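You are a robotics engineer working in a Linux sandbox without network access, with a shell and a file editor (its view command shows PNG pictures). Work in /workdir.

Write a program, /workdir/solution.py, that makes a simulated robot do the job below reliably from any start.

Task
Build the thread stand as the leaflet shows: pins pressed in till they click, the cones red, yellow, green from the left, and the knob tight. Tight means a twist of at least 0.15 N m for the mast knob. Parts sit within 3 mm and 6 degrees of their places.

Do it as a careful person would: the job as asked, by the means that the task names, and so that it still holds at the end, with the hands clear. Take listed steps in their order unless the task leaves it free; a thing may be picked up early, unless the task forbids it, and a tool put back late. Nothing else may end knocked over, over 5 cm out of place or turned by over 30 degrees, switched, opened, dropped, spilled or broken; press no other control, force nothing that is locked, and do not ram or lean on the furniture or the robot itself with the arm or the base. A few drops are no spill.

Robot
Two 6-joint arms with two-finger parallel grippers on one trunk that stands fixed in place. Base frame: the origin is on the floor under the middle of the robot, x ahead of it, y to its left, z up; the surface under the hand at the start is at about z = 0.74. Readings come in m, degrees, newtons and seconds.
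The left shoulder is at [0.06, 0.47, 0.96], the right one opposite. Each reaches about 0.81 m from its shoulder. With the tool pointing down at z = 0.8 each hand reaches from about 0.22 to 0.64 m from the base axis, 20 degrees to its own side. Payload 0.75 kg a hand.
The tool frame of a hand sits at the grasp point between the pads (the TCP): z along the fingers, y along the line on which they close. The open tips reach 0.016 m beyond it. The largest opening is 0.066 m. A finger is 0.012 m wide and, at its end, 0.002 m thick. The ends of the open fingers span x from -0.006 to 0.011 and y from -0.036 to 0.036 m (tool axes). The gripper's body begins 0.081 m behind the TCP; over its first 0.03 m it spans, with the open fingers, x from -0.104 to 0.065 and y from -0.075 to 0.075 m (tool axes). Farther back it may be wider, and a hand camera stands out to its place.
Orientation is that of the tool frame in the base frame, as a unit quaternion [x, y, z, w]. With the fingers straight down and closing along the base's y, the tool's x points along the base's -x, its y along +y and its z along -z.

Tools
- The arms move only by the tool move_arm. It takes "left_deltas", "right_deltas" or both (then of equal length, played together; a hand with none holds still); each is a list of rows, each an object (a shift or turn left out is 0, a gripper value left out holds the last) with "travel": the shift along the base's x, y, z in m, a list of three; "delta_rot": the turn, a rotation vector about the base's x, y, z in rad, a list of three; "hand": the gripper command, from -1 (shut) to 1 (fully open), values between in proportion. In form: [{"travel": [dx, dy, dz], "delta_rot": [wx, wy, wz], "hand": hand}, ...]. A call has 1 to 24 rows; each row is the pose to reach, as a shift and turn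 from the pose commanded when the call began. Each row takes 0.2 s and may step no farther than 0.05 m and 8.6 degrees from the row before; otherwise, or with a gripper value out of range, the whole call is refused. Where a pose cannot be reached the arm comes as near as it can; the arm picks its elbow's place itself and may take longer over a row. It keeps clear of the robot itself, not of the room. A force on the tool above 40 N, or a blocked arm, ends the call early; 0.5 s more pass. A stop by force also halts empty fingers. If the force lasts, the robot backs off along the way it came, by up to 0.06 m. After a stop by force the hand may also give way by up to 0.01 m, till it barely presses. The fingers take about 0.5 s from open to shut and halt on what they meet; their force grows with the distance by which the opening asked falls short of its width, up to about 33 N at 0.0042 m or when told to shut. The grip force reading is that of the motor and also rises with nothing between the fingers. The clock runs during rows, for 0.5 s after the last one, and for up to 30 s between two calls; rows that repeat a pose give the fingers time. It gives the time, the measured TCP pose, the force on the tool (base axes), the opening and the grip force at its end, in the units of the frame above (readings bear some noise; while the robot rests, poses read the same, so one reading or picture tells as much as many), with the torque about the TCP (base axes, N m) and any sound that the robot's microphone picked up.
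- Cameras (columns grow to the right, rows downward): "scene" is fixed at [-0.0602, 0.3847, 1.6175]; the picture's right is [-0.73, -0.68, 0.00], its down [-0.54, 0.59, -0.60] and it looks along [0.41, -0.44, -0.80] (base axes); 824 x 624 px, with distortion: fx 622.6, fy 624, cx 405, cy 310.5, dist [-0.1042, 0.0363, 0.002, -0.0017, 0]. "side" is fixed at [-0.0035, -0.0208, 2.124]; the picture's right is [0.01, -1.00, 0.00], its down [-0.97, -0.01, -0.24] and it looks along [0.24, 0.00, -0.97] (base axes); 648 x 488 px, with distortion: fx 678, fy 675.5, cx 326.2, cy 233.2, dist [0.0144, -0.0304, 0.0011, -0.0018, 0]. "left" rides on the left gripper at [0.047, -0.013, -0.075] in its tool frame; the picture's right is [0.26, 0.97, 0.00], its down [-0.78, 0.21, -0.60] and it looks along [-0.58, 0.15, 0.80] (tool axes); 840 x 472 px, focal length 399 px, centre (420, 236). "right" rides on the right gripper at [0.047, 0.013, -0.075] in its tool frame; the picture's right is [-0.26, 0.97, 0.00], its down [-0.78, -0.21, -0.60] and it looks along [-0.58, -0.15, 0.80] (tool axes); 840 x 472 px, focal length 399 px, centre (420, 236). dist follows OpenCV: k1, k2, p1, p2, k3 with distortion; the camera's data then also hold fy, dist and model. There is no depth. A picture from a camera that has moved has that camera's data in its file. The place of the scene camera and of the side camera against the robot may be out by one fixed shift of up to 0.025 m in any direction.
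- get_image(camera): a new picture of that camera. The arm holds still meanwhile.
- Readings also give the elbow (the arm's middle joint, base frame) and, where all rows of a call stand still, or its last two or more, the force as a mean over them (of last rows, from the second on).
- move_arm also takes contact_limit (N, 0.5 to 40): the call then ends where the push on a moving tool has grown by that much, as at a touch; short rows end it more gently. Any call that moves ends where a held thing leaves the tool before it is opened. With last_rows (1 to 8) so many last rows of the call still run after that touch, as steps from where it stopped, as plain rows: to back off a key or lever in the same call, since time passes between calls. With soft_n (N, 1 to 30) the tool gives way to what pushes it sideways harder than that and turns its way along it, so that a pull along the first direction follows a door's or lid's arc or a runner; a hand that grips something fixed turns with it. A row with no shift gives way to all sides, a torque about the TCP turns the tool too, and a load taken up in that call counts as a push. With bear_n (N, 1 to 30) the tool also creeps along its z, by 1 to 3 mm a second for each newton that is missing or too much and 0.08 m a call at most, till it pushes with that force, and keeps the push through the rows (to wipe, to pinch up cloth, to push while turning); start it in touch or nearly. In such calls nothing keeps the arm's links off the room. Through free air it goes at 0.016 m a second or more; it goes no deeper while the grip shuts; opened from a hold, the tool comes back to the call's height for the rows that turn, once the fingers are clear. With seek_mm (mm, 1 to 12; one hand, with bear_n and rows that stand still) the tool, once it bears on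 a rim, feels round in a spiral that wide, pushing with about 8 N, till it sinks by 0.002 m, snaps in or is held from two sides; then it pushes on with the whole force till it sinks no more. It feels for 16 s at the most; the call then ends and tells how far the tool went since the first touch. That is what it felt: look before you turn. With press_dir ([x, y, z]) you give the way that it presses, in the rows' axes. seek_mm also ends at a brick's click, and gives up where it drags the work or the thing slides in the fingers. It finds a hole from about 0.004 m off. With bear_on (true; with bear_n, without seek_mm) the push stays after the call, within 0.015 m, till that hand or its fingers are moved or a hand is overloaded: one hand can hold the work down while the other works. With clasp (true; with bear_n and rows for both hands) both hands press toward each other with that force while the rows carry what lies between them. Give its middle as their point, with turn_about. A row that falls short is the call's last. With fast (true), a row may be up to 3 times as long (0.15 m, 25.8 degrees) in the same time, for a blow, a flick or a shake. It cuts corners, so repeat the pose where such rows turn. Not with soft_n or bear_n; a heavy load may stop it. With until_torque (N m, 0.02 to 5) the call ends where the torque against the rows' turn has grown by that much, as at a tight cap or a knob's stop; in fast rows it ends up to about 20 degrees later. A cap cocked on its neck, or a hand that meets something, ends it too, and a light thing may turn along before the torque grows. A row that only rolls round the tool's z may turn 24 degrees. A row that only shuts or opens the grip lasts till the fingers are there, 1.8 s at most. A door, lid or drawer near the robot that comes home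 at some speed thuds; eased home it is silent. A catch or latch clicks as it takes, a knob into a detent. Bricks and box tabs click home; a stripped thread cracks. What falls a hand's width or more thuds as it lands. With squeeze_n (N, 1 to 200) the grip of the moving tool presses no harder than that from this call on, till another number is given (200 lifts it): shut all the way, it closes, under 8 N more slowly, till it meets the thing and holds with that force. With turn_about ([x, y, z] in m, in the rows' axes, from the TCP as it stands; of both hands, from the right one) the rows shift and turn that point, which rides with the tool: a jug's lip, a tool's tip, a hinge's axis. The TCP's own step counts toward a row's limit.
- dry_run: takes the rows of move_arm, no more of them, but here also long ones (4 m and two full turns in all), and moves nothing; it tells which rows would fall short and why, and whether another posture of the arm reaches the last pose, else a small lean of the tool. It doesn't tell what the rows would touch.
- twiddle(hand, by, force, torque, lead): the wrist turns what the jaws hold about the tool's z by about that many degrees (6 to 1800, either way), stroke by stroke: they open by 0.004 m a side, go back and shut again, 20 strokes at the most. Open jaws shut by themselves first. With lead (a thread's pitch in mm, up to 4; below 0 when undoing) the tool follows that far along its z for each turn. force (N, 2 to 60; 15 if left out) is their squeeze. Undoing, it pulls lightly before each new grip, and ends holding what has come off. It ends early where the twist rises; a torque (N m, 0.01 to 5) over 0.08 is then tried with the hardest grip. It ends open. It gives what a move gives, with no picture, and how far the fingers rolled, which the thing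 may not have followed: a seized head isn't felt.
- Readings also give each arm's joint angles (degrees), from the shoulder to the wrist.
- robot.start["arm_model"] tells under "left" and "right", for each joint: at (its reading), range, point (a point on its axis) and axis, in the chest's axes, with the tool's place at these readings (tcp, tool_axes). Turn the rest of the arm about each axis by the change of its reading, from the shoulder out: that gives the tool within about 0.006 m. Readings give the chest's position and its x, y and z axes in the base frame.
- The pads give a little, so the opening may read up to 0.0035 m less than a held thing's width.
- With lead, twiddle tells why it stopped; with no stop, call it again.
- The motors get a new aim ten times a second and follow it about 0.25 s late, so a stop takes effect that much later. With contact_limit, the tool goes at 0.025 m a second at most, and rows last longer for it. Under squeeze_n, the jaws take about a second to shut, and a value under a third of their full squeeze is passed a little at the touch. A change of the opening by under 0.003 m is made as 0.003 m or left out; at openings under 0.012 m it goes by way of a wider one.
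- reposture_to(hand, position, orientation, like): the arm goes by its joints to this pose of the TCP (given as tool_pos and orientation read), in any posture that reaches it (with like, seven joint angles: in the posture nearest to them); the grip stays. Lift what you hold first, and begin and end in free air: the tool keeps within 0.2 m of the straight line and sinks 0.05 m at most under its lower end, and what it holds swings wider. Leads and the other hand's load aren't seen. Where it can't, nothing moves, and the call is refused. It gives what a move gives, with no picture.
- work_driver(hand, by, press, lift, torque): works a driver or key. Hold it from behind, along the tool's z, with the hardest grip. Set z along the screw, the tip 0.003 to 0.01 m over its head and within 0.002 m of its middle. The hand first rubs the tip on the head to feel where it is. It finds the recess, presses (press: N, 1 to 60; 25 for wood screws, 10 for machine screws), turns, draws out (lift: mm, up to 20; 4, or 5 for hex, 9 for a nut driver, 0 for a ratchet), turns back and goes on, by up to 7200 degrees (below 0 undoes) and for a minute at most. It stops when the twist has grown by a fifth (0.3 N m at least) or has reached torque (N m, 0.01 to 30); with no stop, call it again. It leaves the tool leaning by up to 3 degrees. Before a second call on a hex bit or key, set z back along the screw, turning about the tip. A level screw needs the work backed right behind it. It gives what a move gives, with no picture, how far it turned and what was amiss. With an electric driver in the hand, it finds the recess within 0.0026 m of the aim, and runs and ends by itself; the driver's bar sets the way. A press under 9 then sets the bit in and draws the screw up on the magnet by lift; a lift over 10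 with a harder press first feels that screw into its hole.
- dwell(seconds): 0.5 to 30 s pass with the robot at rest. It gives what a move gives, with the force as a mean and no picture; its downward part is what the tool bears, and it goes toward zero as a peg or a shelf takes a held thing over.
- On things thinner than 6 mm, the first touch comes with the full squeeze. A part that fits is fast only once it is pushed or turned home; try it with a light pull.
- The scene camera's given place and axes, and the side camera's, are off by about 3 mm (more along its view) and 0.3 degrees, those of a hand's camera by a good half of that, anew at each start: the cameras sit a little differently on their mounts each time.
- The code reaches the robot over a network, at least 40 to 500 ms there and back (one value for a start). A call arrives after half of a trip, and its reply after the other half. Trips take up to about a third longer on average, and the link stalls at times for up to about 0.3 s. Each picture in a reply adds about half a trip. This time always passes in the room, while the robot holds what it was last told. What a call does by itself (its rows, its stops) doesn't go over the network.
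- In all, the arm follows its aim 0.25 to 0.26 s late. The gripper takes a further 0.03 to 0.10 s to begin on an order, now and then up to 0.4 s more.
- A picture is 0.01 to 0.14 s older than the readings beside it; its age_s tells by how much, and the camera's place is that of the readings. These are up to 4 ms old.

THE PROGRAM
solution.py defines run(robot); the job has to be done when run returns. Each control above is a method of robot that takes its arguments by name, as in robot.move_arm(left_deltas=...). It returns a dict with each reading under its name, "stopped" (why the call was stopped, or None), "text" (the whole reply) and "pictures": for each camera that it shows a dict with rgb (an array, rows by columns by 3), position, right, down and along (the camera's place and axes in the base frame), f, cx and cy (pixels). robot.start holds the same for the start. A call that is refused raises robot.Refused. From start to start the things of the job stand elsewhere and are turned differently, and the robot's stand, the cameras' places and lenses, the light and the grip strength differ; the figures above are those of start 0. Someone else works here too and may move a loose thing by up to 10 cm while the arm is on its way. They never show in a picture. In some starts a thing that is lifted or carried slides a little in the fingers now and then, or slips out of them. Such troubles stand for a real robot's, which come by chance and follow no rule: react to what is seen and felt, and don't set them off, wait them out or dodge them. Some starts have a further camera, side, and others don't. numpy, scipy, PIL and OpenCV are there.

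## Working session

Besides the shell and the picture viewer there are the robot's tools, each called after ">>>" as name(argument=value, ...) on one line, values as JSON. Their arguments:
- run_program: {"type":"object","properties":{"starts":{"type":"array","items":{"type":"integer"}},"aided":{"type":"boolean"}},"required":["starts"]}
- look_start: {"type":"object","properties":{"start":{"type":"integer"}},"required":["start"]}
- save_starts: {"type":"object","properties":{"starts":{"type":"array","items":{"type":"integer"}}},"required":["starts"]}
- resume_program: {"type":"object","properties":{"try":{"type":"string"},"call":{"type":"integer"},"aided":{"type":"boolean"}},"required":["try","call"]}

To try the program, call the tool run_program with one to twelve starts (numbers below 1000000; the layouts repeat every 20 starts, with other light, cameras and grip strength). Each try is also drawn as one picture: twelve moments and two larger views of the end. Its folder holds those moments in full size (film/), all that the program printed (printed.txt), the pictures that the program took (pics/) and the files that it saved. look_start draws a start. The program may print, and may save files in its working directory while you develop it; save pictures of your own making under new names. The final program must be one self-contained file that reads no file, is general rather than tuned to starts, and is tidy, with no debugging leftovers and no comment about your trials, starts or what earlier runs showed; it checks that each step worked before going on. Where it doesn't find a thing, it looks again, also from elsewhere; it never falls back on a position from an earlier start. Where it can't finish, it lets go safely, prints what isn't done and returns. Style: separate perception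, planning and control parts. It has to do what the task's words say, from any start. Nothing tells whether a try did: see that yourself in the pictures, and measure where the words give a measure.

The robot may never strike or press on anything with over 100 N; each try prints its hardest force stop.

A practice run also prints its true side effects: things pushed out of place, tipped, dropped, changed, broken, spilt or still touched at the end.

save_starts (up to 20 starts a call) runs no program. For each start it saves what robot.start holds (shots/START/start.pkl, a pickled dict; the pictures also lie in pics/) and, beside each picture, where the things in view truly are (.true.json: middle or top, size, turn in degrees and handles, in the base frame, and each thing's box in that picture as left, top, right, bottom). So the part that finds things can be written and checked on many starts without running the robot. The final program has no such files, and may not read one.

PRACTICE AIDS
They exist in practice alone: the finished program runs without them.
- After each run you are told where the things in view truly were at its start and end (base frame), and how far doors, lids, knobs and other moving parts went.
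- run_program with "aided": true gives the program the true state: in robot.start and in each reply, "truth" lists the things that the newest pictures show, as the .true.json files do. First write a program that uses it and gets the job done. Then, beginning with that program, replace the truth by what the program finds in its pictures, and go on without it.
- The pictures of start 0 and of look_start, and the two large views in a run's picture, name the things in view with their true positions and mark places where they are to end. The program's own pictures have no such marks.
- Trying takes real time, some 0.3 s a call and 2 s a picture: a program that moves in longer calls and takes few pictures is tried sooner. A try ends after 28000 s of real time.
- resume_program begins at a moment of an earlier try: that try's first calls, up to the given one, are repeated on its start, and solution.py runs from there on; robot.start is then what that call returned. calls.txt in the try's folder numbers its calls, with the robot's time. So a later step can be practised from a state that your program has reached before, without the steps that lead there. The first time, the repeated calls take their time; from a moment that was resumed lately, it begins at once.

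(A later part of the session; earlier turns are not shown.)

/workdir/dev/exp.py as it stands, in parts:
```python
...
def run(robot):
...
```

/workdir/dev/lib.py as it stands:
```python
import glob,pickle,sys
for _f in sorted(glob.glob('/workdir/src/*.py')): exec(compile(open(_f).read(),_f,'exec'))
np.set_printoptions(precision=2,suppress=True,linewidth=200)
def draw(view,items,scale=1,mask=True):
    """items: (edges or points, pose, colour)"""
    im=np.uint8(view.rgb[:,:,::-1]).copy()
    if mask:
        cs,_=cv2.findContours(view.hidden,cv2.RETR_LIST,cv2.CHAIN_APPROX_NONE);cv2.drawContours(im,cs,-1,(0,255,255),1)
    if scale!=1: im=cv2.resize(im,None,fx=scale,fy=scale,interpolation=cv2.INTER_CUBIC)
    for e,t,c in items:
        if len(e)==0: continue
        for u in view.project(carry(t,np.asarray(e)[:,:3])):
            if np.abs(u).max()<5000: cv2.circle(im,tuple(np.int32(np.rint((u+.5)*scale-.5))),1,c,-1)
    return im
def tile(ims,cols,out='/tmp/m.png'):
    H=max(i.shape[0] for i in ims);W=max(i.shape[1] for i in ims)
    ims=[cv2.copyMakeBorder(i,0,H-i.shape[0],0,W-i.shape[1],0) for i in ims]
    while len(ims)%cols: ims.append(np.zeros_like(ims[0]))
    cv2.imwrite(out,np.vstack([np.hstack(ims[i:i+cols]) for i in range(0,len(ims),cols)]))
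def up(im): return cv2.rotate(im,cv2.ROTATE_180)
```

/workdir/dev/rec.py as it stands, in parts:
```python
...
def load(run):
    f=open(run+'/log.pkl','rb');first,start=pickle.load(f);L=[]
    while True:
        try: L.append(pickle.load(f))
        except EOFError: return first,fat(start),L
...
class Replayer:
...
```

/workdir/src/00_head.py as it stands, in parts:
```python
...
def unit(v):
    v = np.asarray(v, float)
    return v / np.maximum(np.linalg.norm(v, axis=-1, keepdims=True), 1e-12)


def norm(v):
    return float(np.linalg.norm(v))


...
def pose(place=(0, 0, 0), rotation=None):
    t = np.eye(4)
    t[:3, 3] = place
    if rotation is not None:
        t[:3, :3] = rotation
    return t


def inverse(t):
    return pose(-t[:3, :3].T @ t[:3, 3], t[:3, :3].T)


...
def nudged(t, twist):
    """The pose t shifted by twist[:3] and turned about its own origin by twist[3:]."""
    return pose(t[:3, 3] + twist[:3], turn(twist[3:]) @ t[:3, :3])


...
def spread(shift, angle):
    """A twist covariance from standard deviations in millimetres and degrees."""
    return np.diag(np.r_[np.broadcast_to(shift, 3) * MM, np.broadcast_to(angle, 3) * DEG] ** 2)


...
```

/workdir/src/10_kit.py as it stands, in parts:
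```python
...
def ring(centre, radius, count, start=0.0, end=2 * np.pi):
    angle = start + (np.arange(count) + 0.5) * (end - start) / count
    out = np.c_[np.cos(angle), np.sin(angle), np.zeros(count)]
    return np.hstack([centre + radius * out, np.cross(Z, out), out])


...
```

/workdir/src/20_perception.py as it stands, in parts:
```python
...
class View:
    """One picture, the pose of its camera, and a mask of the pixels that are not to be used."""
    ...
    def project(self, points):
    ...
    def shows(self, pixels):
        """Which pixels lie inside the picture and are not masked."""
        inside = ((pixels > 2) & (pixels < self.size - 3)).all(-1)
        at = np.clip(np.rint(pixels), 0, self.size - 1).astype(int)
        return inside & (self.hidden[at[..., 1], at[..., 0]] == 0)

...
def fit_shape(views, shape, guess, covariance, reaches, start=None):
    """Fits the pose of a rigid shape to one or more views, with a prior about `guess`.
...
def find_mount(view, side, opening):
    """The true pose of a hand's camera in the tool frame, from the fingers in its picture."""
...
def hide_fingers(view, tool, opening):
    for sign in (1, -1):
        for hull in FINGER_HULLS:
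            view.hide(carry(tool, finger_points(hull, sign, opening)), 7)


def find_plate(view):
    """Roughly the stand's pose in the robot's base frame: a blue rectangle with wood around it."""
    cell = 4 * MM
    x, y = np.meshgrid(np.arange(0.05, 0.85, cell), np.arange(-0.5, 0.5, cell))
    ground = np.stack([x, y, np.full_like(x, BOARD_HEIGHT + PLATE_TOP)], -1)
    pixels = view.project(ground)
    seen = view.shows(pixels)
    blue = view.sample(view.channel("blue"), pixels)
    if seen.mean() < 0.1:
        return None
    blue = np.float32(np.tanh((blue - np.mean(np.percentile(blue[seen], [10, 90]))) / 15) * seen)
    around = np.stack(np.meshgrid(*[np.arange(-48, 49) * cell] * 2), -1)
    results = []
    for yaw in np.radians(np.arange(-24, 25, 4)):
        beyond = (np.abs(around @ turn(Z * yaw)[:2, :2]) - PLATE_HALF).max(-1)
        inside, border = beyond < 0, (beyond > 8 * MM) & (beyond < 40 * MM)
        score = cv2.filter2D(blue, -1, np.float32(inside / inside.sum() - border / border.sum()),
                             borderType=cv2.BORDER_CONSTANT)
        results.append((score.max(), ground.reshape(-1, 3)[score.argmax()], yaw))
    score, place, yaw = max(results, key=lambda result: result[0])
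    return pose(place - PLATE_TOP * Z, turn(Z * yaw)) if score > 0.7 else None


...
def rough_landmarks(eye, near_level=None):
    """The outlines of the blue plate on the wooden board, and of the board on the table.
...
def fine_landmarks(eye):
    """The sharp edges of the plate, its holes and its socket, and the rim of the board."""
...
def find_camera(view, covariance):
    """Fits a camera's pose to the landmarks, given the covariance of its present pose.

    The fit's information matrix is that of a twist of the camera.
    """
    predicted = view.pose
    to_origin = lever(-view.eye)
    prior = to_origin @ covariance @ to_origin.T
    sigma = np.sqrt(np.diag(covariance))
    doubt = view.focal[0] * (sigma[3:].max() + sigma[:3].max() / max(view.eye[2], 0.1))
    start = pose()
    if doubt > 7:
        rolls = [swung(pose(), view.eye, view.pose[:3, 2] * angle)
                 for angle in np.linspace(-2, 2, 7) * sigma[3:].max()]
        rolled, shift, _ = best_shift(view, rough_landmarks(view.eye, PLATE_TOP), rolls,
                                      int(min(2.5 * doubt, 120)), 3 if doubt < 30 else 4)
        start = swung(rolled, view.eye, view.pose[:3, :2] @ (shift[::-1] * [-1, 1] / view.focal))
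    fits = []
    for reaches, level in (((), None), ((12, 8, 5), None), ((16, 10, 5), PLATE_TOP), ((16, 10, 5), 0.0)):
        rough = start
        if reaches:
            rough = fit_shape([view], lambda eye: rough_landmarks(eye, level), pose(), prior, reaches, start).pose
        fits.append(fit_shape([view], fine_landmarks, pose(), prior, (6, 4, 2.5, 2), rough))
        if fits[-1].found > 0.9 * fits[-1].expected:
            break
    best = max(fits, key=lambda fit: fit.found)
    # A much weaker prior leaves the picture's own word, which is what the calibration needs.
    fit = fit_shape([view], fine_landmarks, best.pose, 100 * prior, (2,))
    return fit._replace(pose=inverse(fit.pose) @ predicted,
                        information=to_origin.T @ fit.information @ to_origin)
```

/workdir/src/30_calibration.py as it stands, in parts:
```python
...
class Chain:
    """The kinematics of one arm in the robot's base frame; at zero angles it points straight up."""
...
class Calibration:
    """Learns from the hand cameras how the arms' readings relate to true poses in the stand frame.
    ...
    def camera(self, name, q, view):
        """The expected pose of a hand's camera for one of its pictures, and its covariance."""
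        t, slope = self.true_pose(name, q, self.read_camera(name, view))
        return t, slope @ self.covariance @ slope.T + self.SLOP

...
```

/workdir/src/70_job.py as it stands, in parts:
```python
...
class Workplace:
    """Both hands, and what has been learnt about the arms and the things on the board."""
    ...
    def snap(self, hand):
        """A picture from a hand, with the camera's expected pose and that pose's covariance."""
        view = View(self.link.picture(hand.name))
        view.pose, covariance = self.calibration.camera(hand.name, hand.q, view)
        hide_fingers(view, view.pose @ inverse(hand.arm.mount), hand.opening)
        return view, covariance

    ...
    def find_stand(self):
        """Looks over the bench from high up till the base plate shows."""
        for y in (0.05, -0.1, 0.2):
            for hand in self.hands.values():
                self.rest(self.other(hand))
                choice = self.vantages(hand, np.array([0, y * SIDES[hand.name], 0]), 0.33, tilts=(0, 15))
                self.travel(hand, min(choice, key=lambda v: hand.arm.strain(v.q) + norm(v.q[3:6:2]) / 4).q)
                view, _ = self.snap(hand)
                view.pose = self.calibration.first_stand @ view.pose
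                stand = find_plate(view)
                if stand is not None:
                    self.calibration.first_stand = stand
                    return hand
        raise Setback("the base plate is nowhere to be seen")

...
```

View /tmp/m.png

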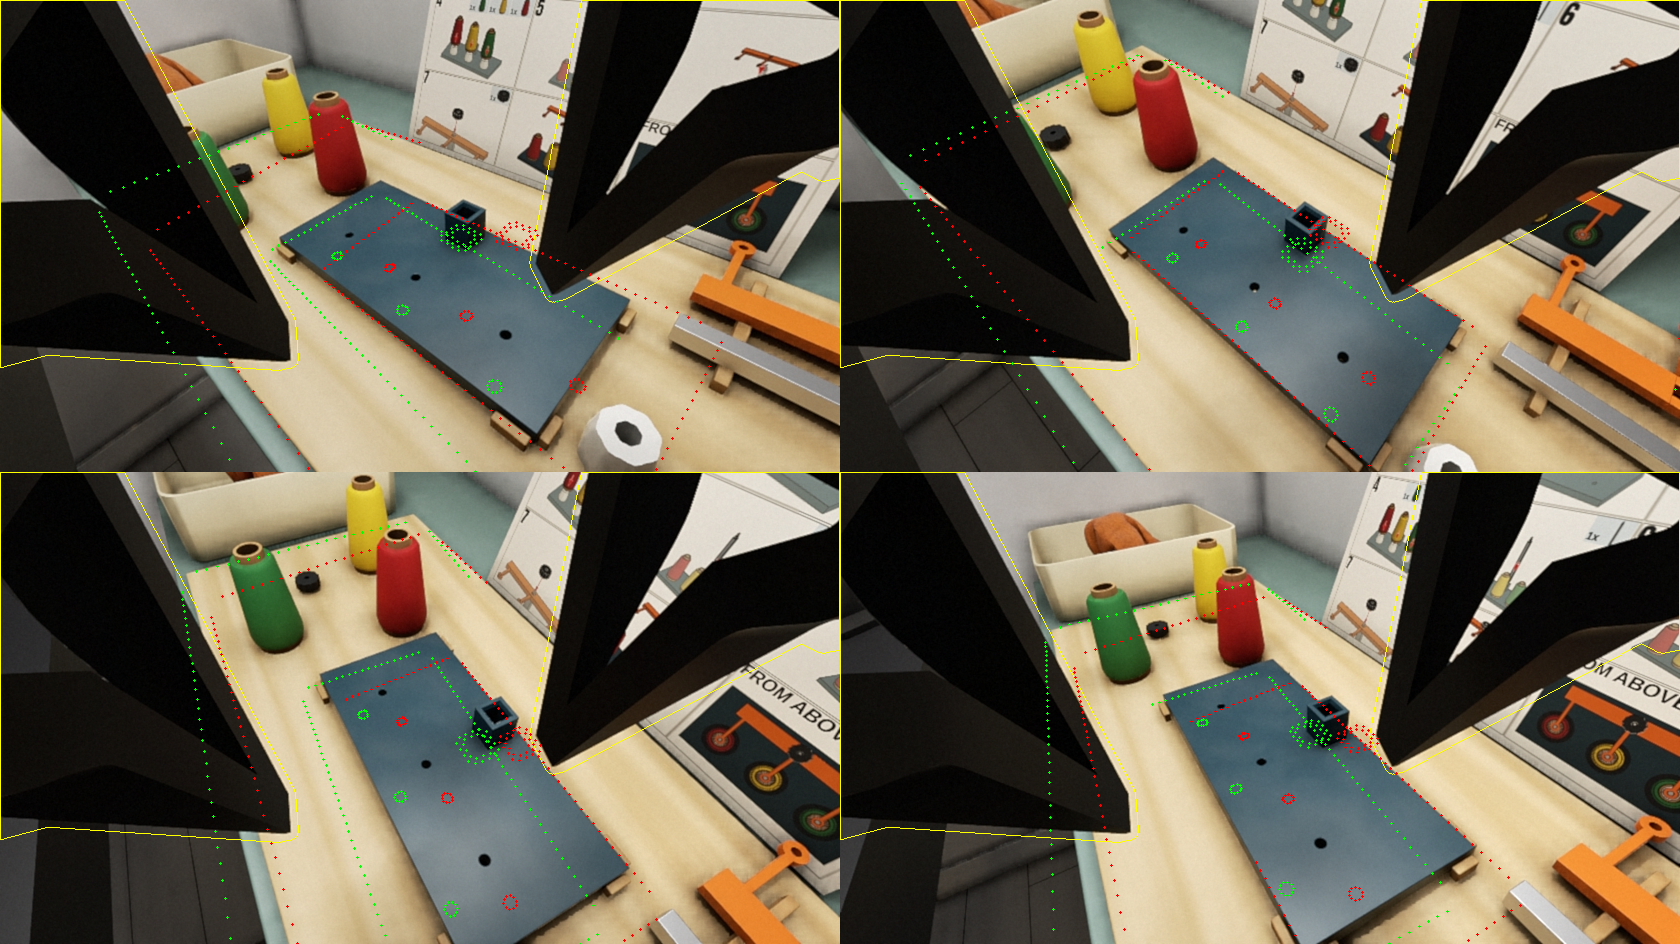

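```bash
cd /workdir; python3 - <<'E'
s=open('/workdir/src/20_perception.py').read()
s=s.replace('''"""Roughly the stand's pose in the robot's base frame: a blue rectangle with wood around it."""''','''"""Roughly where the stand seems to be in a picture: a blue rectangle with wood around it."""''')
s=s.replace('''np.meshgrid(np.arange(0.05, 0.85, cell), np.arange(-0.5, 0.5, cell))''','''np.meshgrid(np.arange(-0.35, 0.35, cell), np.arange(-0.45, 0.45, cell))''')
s=s.replace("np.full_like(x, BOARD_HEIGHT + PLATE_TOP)","np.full_like(x, PLATE_TOP)")
a=s.index("    start = pose()\n    if doubt > 7:");b=s.index("    best = max(fits, key=lambda fit: fit.found)")
s=s[:a]+'''    seen = find_plate(view) if doubt > 12 else None
    fits = []
    for reaches, level in (((), None), ((12, 8, 5), None), ((24, 16, 10, 5), PLATE_TOP), ((24, 16, 10, 5), 0.0)):
        rough = pose() if seen is None else seen
        if reaches:
            rough = fit_shape([view], lambda eye: rough_landmarks(eye, level), pose(), prior, reaches, rough).pose
        fits.append(fit_shape([view], fine_landmarks, pose(), prior, (6, 4, 2.5, 2), rough))
        if fits[-1].found > 0.9 * fits[-1].expected:
            break
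'''+s[b:]
open('/workdir/src/20_perception.py','w').write(s)
s=open('/workdir/src/70_job.py').read()
s=s.replace('''                view, _ = self.snap(hand)
                view.pose = self.calibration.first_stand @ view.pose
                stand = find_plate(view)
                if stand is not None:
                    self.calibration.first_stand = stand
''','''                stand = find_plate(self.snap(hand)[0])
                if stand is not None:
                    self.calibration.first_stand = self.calibration.first_stand @ stand
''')
open('/workdir/src/70_job.py','w').write(s)
E
cat > dev/mkviews.py <<'E'
# replays a run and stores its calibrated views
exec(open('/workdir/dev/exp.py').read())
import os
for r in sys.argv[1:]:
    V=[];_l=Workplace.look;W=[]
    def look(s,h):
        v=_l(s,h);V.append((h.name,h.q,v));W.append(s);return v
    Workplace.look=look
    R=rec.Replayer('/workdir/'+r);os.chdir('/tmp')
    try: run(R)
    except (rec.End,Setback) as e: print(e)
    Workplace.look=_l
    for n,q,v in V:
        v.pose=W[0].calibration.camera(n,q,v)[0];v.channels={};v.rgb=np.uint8(v.rgb)
    T=R.start['truth'];print(r,''.join(str(int(v.is_placed)) for _,_,v in V))
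    pickle.dump(([(n,v.__dict__) for n,q,v in V],[c[3].get('truth') for c in R.L.values() if c[1]=='get_image']),open('/workdir/'+r+'/cv.pkl','wb'))
E
cat >> dev/lib.py <<'E'
def cviews(run):
    V,T=pickle.load(open('/workdir/'+run+'/cv.pkl','rb'));out=[]
    for n,d in V:
        v=View.__new__(View);v.__dict__=d;v.rgb=np.float32(v.rgb);v.channels={'colour':v.rgb};v.name=n;out.append(v)
    D={(t['name'],tuple(t['centre'])):t for tt in T if tt for t in tt}
    b=np.array([k[1] for k in D if k[0]=='stand base'][0]);b[2]=.749
    return out,[(k[0],np.array(k[1])-b,t) for k,t in D.items()]
E
python3 dev/mkviews.py runs/007_start0 runs/008_start{1,2,10,11,7} 2>&1 | grep -v '^left\|^right\|^placed'
cat > dev/t1.py <<'E'
exec(open('/workdir/dev/lib.py').read())
rng=np.random.default_rng(0)
for r in ['007_start0','008_start1','008_start2','008_start10','008_start11','008_start7']:
    V,T=cviews('runs/'+r);o=''
    for v in V[:11]:
        true=v.pose;cov=spread(20,3.6)
        v.pose=nudged(true,np.sqrt(np.diag(cov))*rng.normal(size=6)*[1,1,.5,.8,.8,.8])
        f=find_camera(v,cov);e=norm(gap(f.pose,true)[:3])/MM;ok=f.found>.7*f.expected
        o+=('.' if e<5 else 'X') if ok else 'r'
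    print(r,o)
E
python3 dev/t1.py
```

```text
runs/007_start0 111111111110101011
runs/008_start1 111111111111101010
diverged at 26: move_arm ['left_deltas'] vs get_image ['camera']
runs/008_start2 1111111111
runs/008_start10 111111111111101011
diverged at 26: move_arm ['left_deltas'] vs get_image ['camera']
runs/008_start11 1111111111
runs/008_start7 111111111110111110
007_start0 ..........r
008_start1 .....r....r
008_start2 ..........
008_start10 ..........r
008_start11 ..........
008_start7 ..........r
```

```bash
cd /workdir; cat > dev/mkviews.py <<'E'
# calibrates from a run's log and stores its views
exec(open('/workdir/dev/lib.py').read())
sys.path.insert(0,'/workdir/dev');import rec
for r in sys.argv[1:]:
    _,start,L=rec.load('/workdir/'+r);last=start
    T=[start['truth']]+[c[3].get('truth') for c in L if c[1]=='get_image']
    b=np.array([t['centre'] for tt in T for t in tt if t['name']=='stand base'][0]);b[2]=.749
    cal=Calibration({n:Chain(start,n) for n in SIDES},{n:find_mount(View(start['pictures'][n]),SIDES[n],.066) for n in SIDES},pose(b));V=[]
    for k,nm,a,rp in L:
        if nm!='get_image': last=rp;continue
        n=a['camera'];v=View(rec.fat(rp)['pictures'][n]);q=np.radians(last[n+'_joint angles'])[JOINTS]
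        v.pose,cov=cal.camera(n,q,v);hide_fingers(v,v.pose@inverse(cal.mounts[n]),last[n+'_width'])
        f=find_camera(v,cov);v.is_placed=f.found>max(.7*f.expected,40);v.ratio=(f.found,f.expected)
        if v.is_placed: cal.add(n,q,v,f)
        v.channels={};v.rgb=np.uint8(v.rgb);V.append((n,q,v))
    for n,q,v in V: v.pose=cal.camera(n,q,v)[0]
    print(r,[v.ratio for _,_,v in V[-8:]])
    pickle.dump(([(n,v.__dict__) for n,q,v in V],T),open('/workdir/'+r+'/cv.pkl','wb'))
E
python3 dev/mkviews.py runs/007_start0 runs/008_start{1,2,10,11,7}; python3 - <<'E'
exec(open('/workdir/dev/lib.py').read())
V,T=cviews('runs/007_start0')
tile([up(draw(v,[(fine_landmarks(v.eye)[0].edges,pose(),(0,0,255))])) for v in V[-8:]],2)
E
```

```text
runs/007_start0 [(87, 91), (39, 45), (77, 79), (28, 38), (76, 76), (37, 37), (78, 78), (46, 48)]
runs/008_start1 [(78, 78), (45, 45), (74, 81), (39, 40), (55, 57), (39, 40), (84, 86), (35, 38)]
runs/008_start2 [(141, 153), (182, 204), (148, 167), (133, 141), (190, 199), (126, 129), (206, 226), (167, 178)]
runs/008_start10 [(77, 81), (44, 50), (78, 78), (38, 40), (76, 76), (37, 37), (79, 81), (47, 50)]
runs/008_start11 [(63, 64), (39, 39), (83, 83), (34, 40), (69, 69), (30, 30), (77, 81), (35, 39)]
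runs/008_start7 [(78, 82), (34, 37), (72, 81), (47, 50), (63, 63), (48, 49), (79, 86), (35, 38)]
```

View /tmp/m.png

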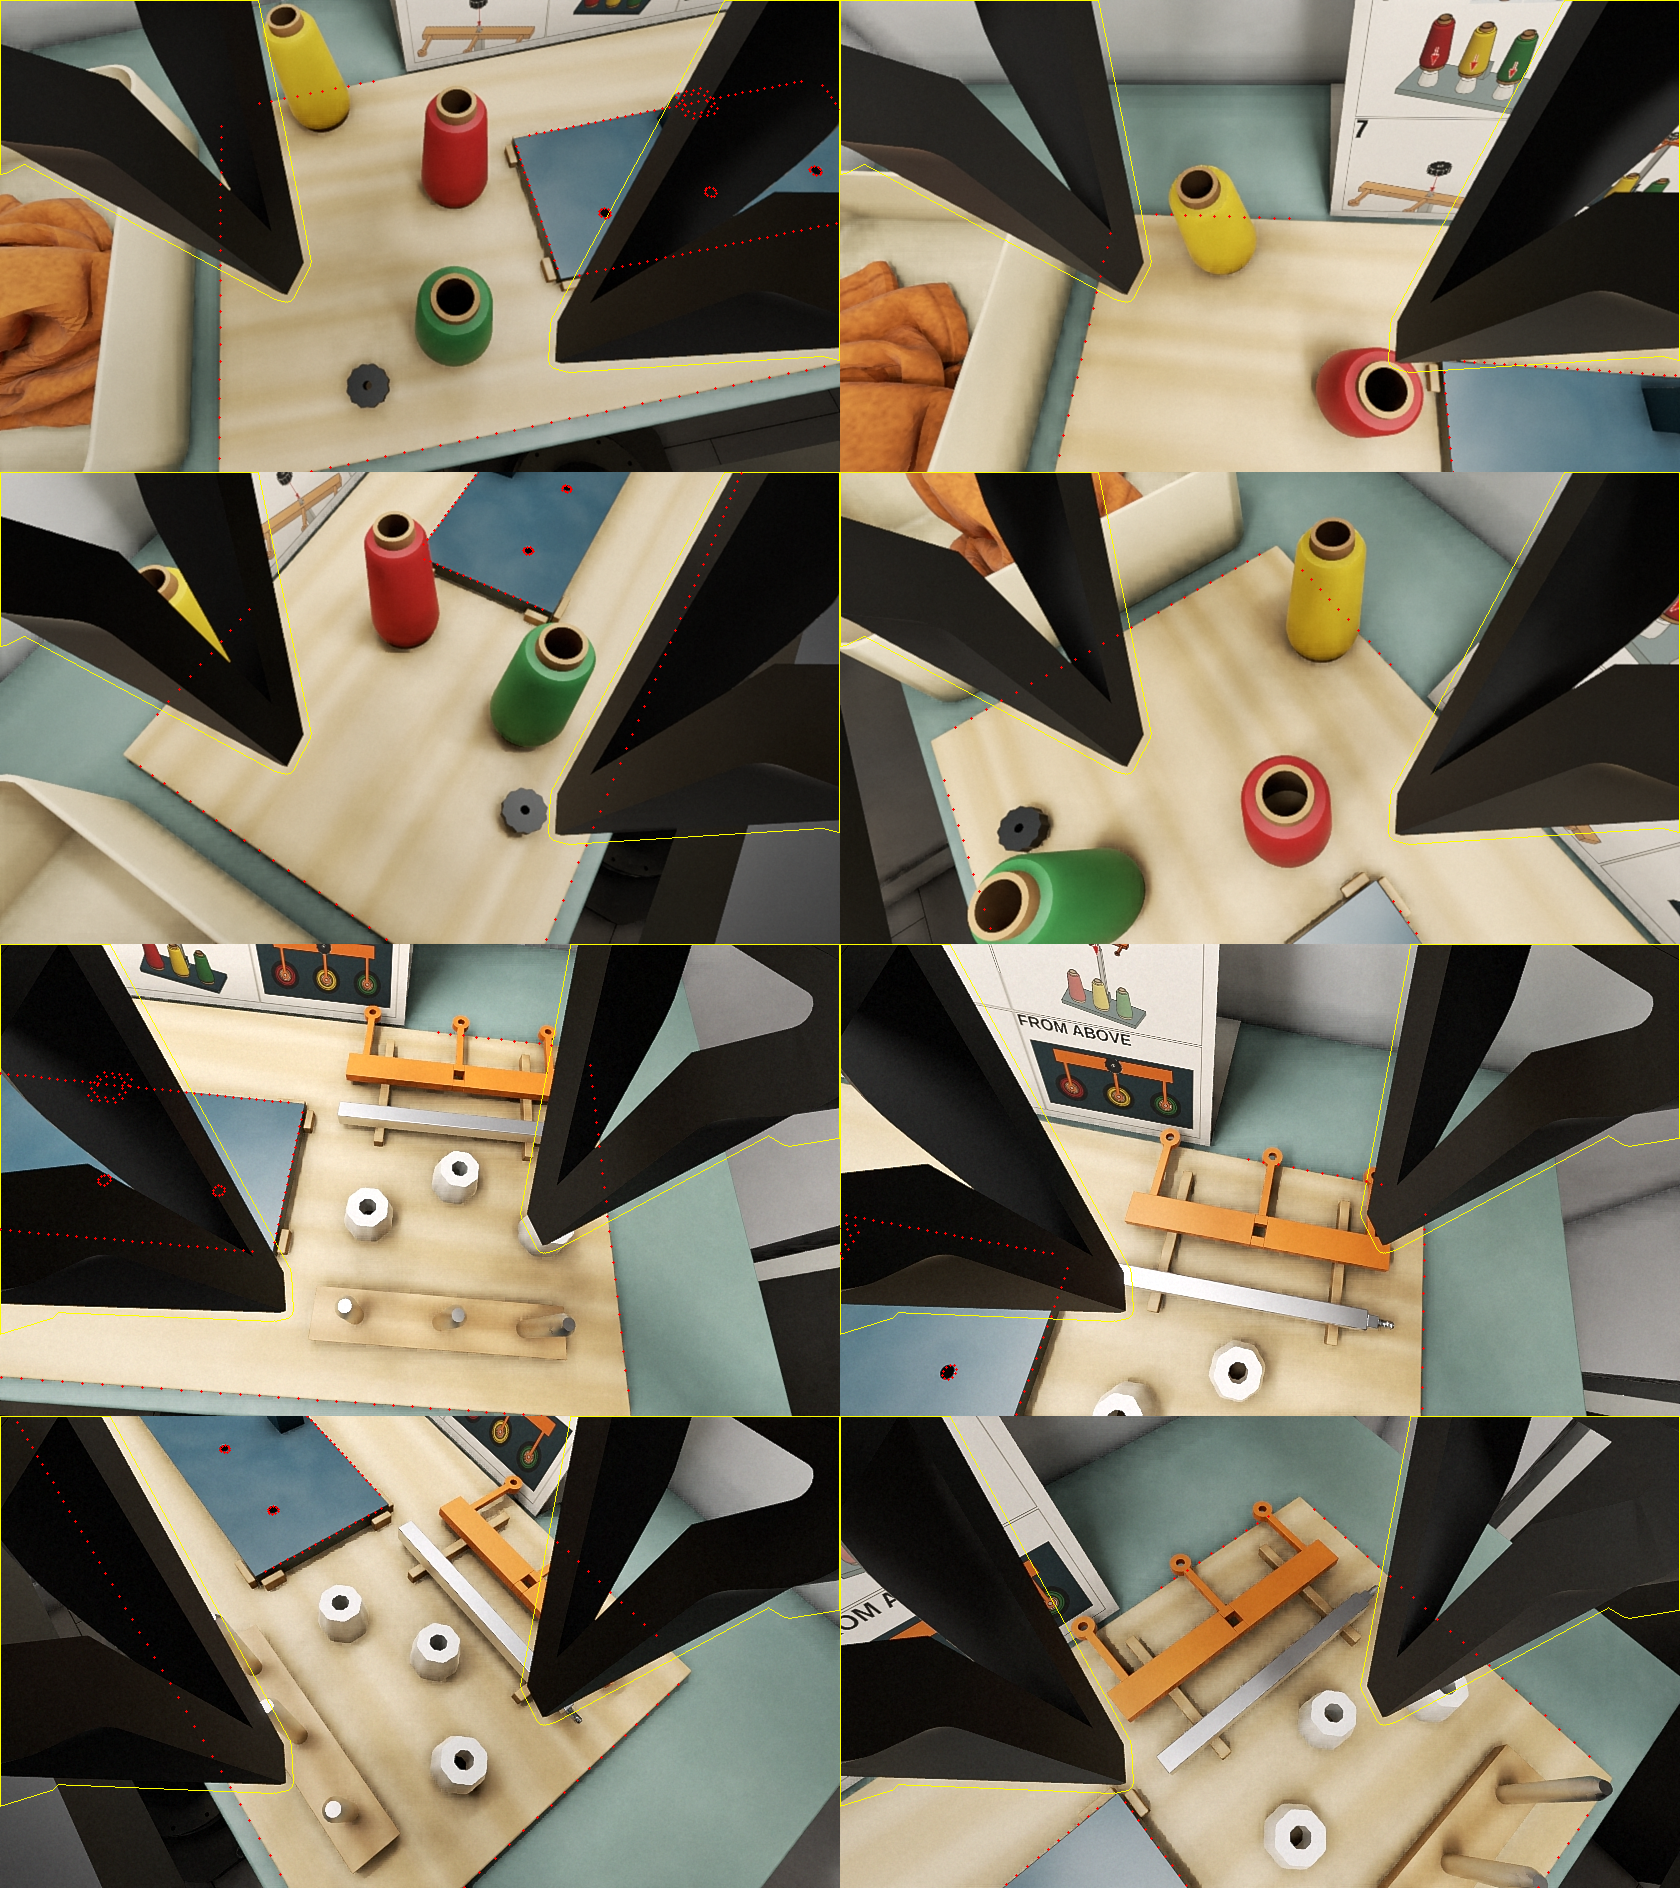

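```bash
cd /workdir; cat >> dev/lib.py <<'E'
def rect(v,origin,ex,ey,xr,yr,s=6,grid=10):
    """plane picture; xr,yr in mm; ey points up"""
    xs=np.arange(xr[0],xr[1],1/s);ys=np.arange(yr[1],yr[0],-1/s);a,b=np.meshgrid(xs,ys)
    P=origin+(a[...,None]*ex+b[...,None]*ey)*MM;u=np.float32(v.project(P))
    im=np.uint8(np.clip(cv2.remap(v.rgb,u[...,0],u[...,1],cv2.INTER_CUBIC),0,255))[:,:,::-1].copy()
    if grid:
        for x in range(int(np.ceil(xr[0]/grid))*grid,xr[1],grid):
            for y in range(int(np.ceil(yr[0]/grid))*grid,yr[1],grid):
                cv2.circle(im,(int((x-xr[0])*s),int((yr[1]-y)*s)),2 if x and y else 3,(255,0,0) if x and y else (255,0,255),-1)
    return im
E
python3 - <<'E'
exec(open('/workdir/dev/lib.py').read())
V,T=cviews('runs/007_start0');g=lambda n:[t[1] for t in T if t[0]==n]
G=g('thread guide')[0];M=g('square mast')[0];print(G,M)
a=rect(V[-3],np.array([.1,G[1],.0185]),-Y,X,(-130,130),(-60,85),5)
b=rect(V[-1],np.array([.1,G[1],.0185]),-Y,X,(-130,130),(-15,85),5)
c=rect(V[-3],np.array([M[0],M[1],.024]),-Y,X,(-130,130),(-15,15),5)
d=rect(V[-1],np.array([M[0],M[1],.024]),-Y,X,(-130,130),(-15,15),5)
cv2.imwrite('/tmp/m.png',np.vstack([a[:500],b,c,d]))
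ims=[]
def side(v,p,r,h,s):
    e=unit(np.cross(Z,v.eye-p));return rect(v,p*[1,1,0],e,Z,(-r,r),(-20,h),s)
V2,T2=cviews('runs/008_start2');g2=lambda n:[t[1] for t in T2 if t[0]==n]
def lowest(V,p):
    ok=[v for v in V if v.shows(v.project(np.array([p*[1,1,0],p*[1,1,2],p+[.02,0,0],p-[.02,0,0],p+[0,.02,0],p-[0,.02,0]]))).all() and (p-v.eye)@v.pose[:3,2]>0]
    return sorted(ok,key=lambda v:unit(v.eye-p)[2]*norm(v.eye-p)**.7)
for n,r,h,s in(('serger cone',40,120,4),('cone holder',27,50,7),('spool pin',20,100,5),('mast knob',25,35,8)):
    L=[(unit(v.eye-p)[2]*norm(v.eye-p)**.7,v,p) for VV,gg in((V,g),(V2,g2)) for p in gg(n) for v in lowest(VV,p)];L.sort(key=lambda x:x[0])
    _,v,p=L[0];print(n,np.degrees(np.arcsin(unit(v.eye-p)[2])),norm(v.eye-p));ims.append(side(v,p,r,h,s))
    _,v,p=min(L,key=lambda x:norm(x[1].eye-x[2])/unit(x[1].eye-x[2])[2]**2);ims.append(rect(v,p*[1,1,0]+Z*{'s':.105,'c':.03,'m':.016}.get(n[0] if n!='spool pin' else 'p',.09),-Y,X,(-25,25),(-25,25),8,5))
tile(ims,4,'/tmp/b.png')
E
```

```text
[ 0.14 -0.26  0.01] [ 0.06 -0.27  0.02]
serger cone 19.98673833096238 0.5610207449905257
cone holder 21.672027003698368 0.6338091286238648
spool pin 20.735363941218857 0.5735350942587194
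mast knob 24.96346085723977 0.5630370592486438
```

View /tmp/m.png

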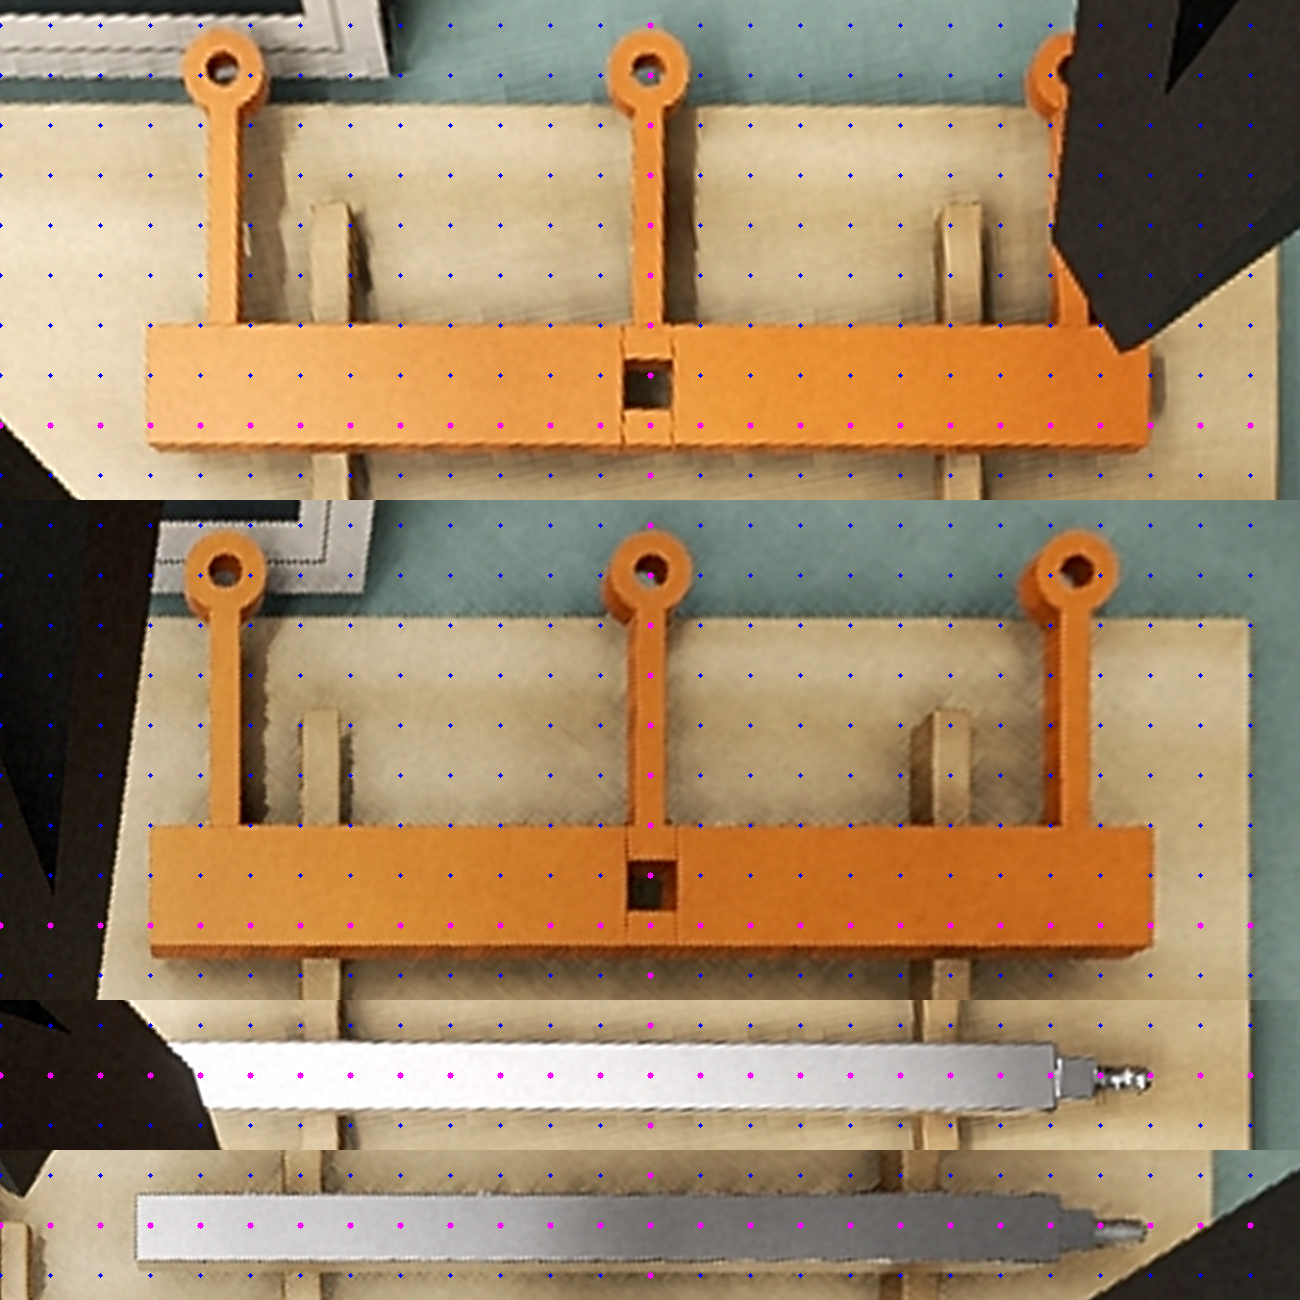

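View /tmp/b.png

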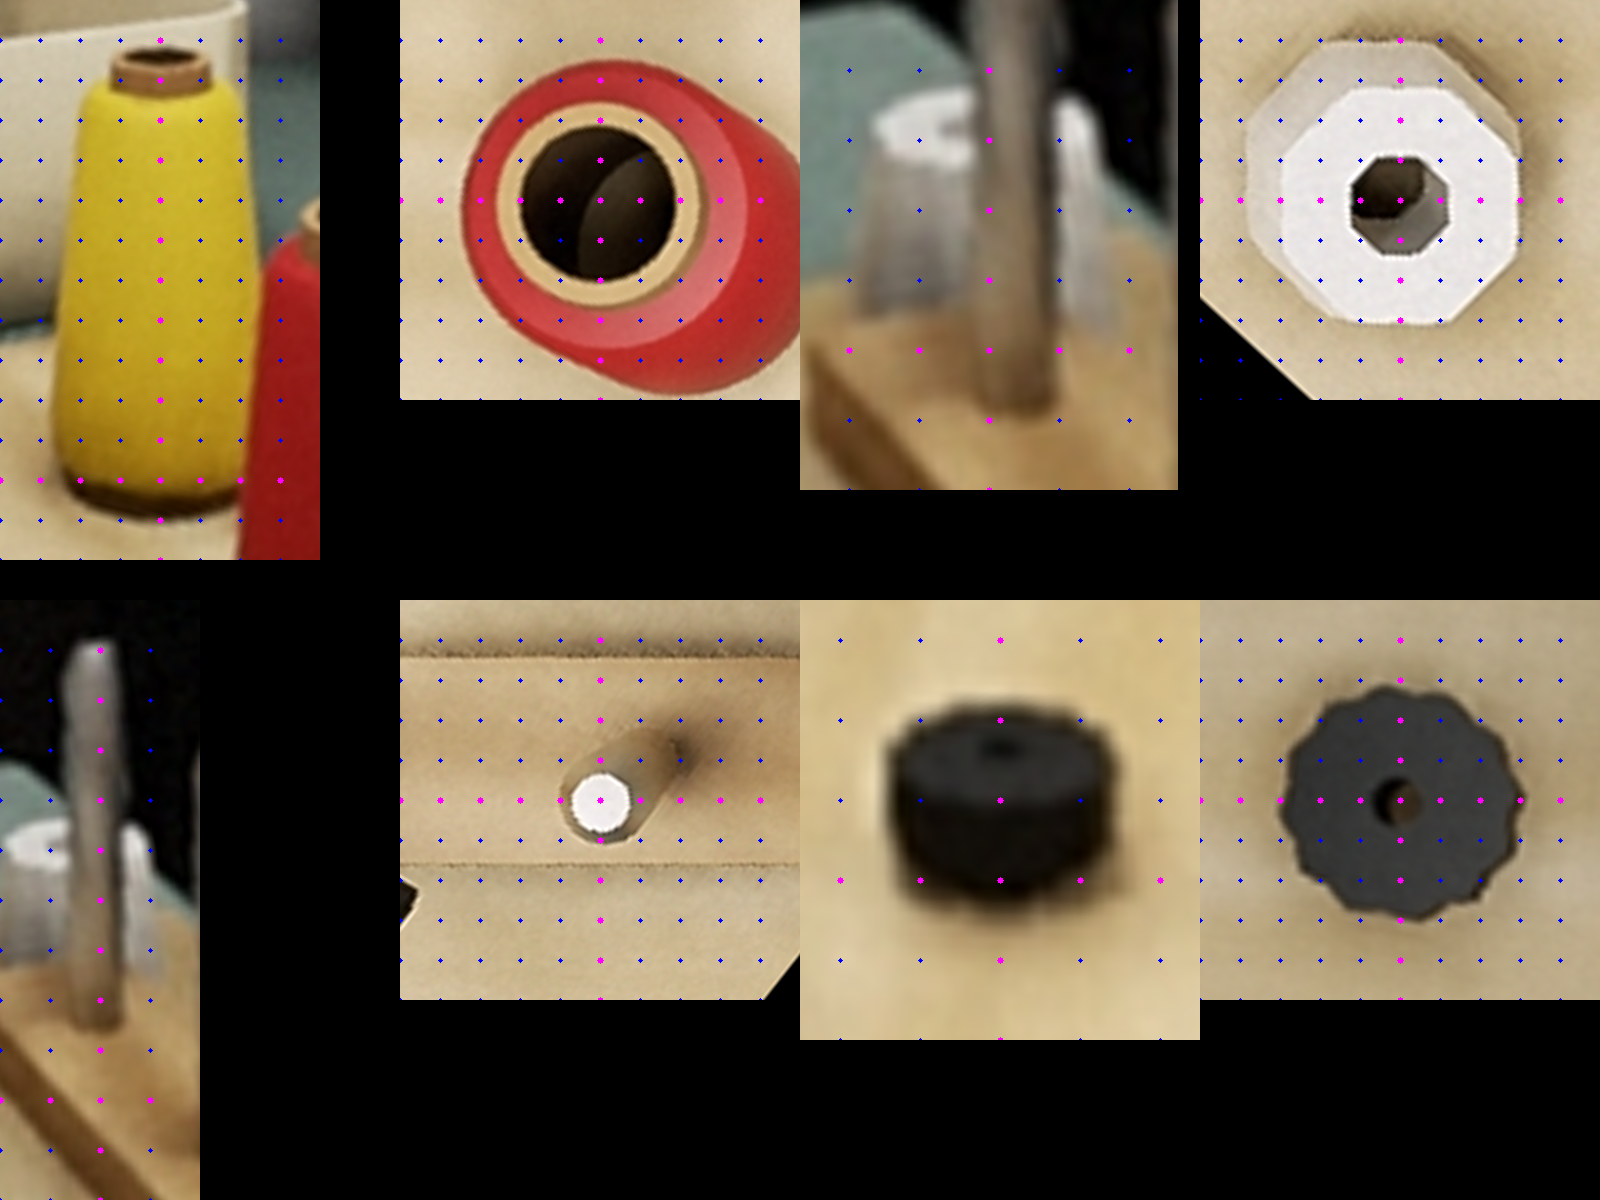

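```bash
cd /workdir; python3 - <<'E'
exec(open('/workdir/dev/lib.py').read())
S={}
for r in ['007_start0','008_start1','008_start2','008_start10','008_start11','008_start7']:
    V,T=cviews('runs/'+r)
    for v in V:
        im=np.log(cv2.GaussianBlur(v.rgb,(0,0),.8)+8);F=np.dstack([im[...,0]-im[...,1],im[...,2]-im[...,1],im.mean(2)])
        def at(P):
            P=np.atleast_2d(P);u=v.project(P);ok=v.shows(u)&((P-v.eye)@v.pose[:3,2]>0);u=np.rint(u[ok]).astype(int);return F[u[:,1],u[:,0]]
        P=np.stack(np.meshgrid(np.arange(-.14,.16,.01),np.arange(-.39,.39,.01),[0]),-1).reshape(-1,3);P=P[(abs(P[:,0])>.08)|(abs(P[:,1])>.15)]
        W=at(P);w=np.median(W,0);S.setdefault('woodabs',[]).append(w[None]);S.setdefault('wood',[]).append(W-w)
        S.setdefault('plate',[]).append(at([[0,.04,.016],[0,-.04,.016],[.02,.1,.016]])-w)
        S.setdefault('table',[]).append(at([[0.2,.3,-.009],[0,-.43,-.009]])-w)
        cones=sorted([t for t in T if t[0]=='serger cone'],key=lambda t:t[1][0])
        for n,p,t in T:
            e=unit((v.eye-p)*[1,1,0]);b=p*[1,1,0]
            if norm(v.eye-p)>.42: continue
            if n=='serger cone': k='cone%d'%[c[1][0] for c in cones].index(p[0]);P=[b+e*.018+Z*.094,b+e*.022+Z*.06];S.setdefault('conehole',[]).append(at(b+Z*.105)-w)
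            elif n=='cone holder': k=n;P=ring(b+Z*.03,.0105,4)[:,:3]
            elif n=='spool pin': k=n;P=[b+Z*.09];S.setdefault('pinside',[]).append(at(b+Z*.075)-w);S.setdefault('rack',[]).append(at(b+[0,.025,.014])-w)
            elif n=='mast knob': k=n;P=ring(b+Z*.016,.009,4)[:,:3]
            elif n=='square mast': k=n;P=[b+[0,y,.024] for y in(-.05,0,.05)]
            elif n=='thread guide': k=n;P=[b+[-.029,y,.019] for y in(-.08,-.04,.04,.08)]
            else: continue
            S.setdefault(k,[]).append(at(P)-w)
for k,v in S.items():
    v=np.vstack(v);print('%-13s'%k,len(v),*[np.percentile(v[:,i],[3,15,50,85,97]) for i in range(3)])
E
```

```text
woodabs       112 [0.06 0.08 0.1  0.12 0.15] [-0.31 -0.26 -0.22 -0.16 -0.13] [4.88 5.03 5.2  5.27 5.34]
wood          81114 [-0.22 -0.03  0.    0.1   1.32] [-0.77 -0.11  0.    0.07  0.2 ] [-1.35 -0.52  0.    0.11  0.2 ]
plate         240 [-0.45 -0.4  -0.33 -0.22 -0.16] [0.22 0.26 0.31 0.35 0.38] [-0.77 -0.68 -0.55 -0.34 -0.07]
table         55 [-0.29 -0.26 -0.22 -0.13  0.33] [-1.06  0.1   0.16  0.2   0.22] [-0.67 -0.43 -0.23 -0.18 -0.11]
conehole      53 [-0.09  0.05  0.32  0.39  0.48] [-0.36 -0.32 -0.14  0.16  0.24] [-3.03 -2.77 -2.26 -1.71 -1.47]
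cone1         75 [0.98 1.11 1.35 1.47 1.53] [-0.05  0.02  0.12  0.18  0.22] [-1.59 -1.4  -1.15 -0.9  -0.67]
cone2         34 [0.01 0.03 0.07 0.14 0.18] [-1.4  -1.28 -1.15 -1.04 -0.9 ] [-0.79 -0.69 -0.5  -0.37 -0.28]
cone0         29 [-0.85 -0.79 -0.72 -0.64 -0.61] [-0.58 -0.5  -0.46 -0.39 -0.19] [-1.48 -1.35 -1.   -0.72 -0.45]
mast knob     54 [-0.15 -0.11 -0.09 -0.07 -0.06] [0.15 0.18 0.22 0.25 0.29] [-1.59 -1.32 -1.09 -0.78 -0.58]
cone holder   265 [-0.15 -0.13 -0.1  -0.08 -0.07] [0.16 0.2  0.23 0.27 0.31] [0.19 0.22 0.29 0.42 0.52]
pinside       37 [-0.13 -0.11 -0.02  0.03  0.08] [-0.07  0.01  0.09  0.23  0.29] [-0.87 -0.6  -0.12  0.32  0.5 ]
rack          47 [-0.03  0.01  0.04  0.09  0.1 ] [-0.17 -0.14 -0.07 -0.01  0.07] [-0.19 -0.17 -0.05  0.06  0.2 ]
spool pin     35 [-0.14 -0.13 -0.09 -0.06 -0.05] [0.17 0.2  0.24 0.28 0.33] [-1.08 -0.78 -0.36  0.36  0.5 ]
square mast   76 [-0.16 -0.14 -0.11 -0.08 -0.07] [0.21 0.22 0.26 0.29 0.32] [-0.46 -0.36  0.02  0.31  0.43]
thread guide  96 [0.2  0.28 0.37 0.47 0.58] [-0.87 -0.8  -0.7  -0.48 -0.27] [-0.66 -0.51 -0.38 -0.21 -0.02]
```

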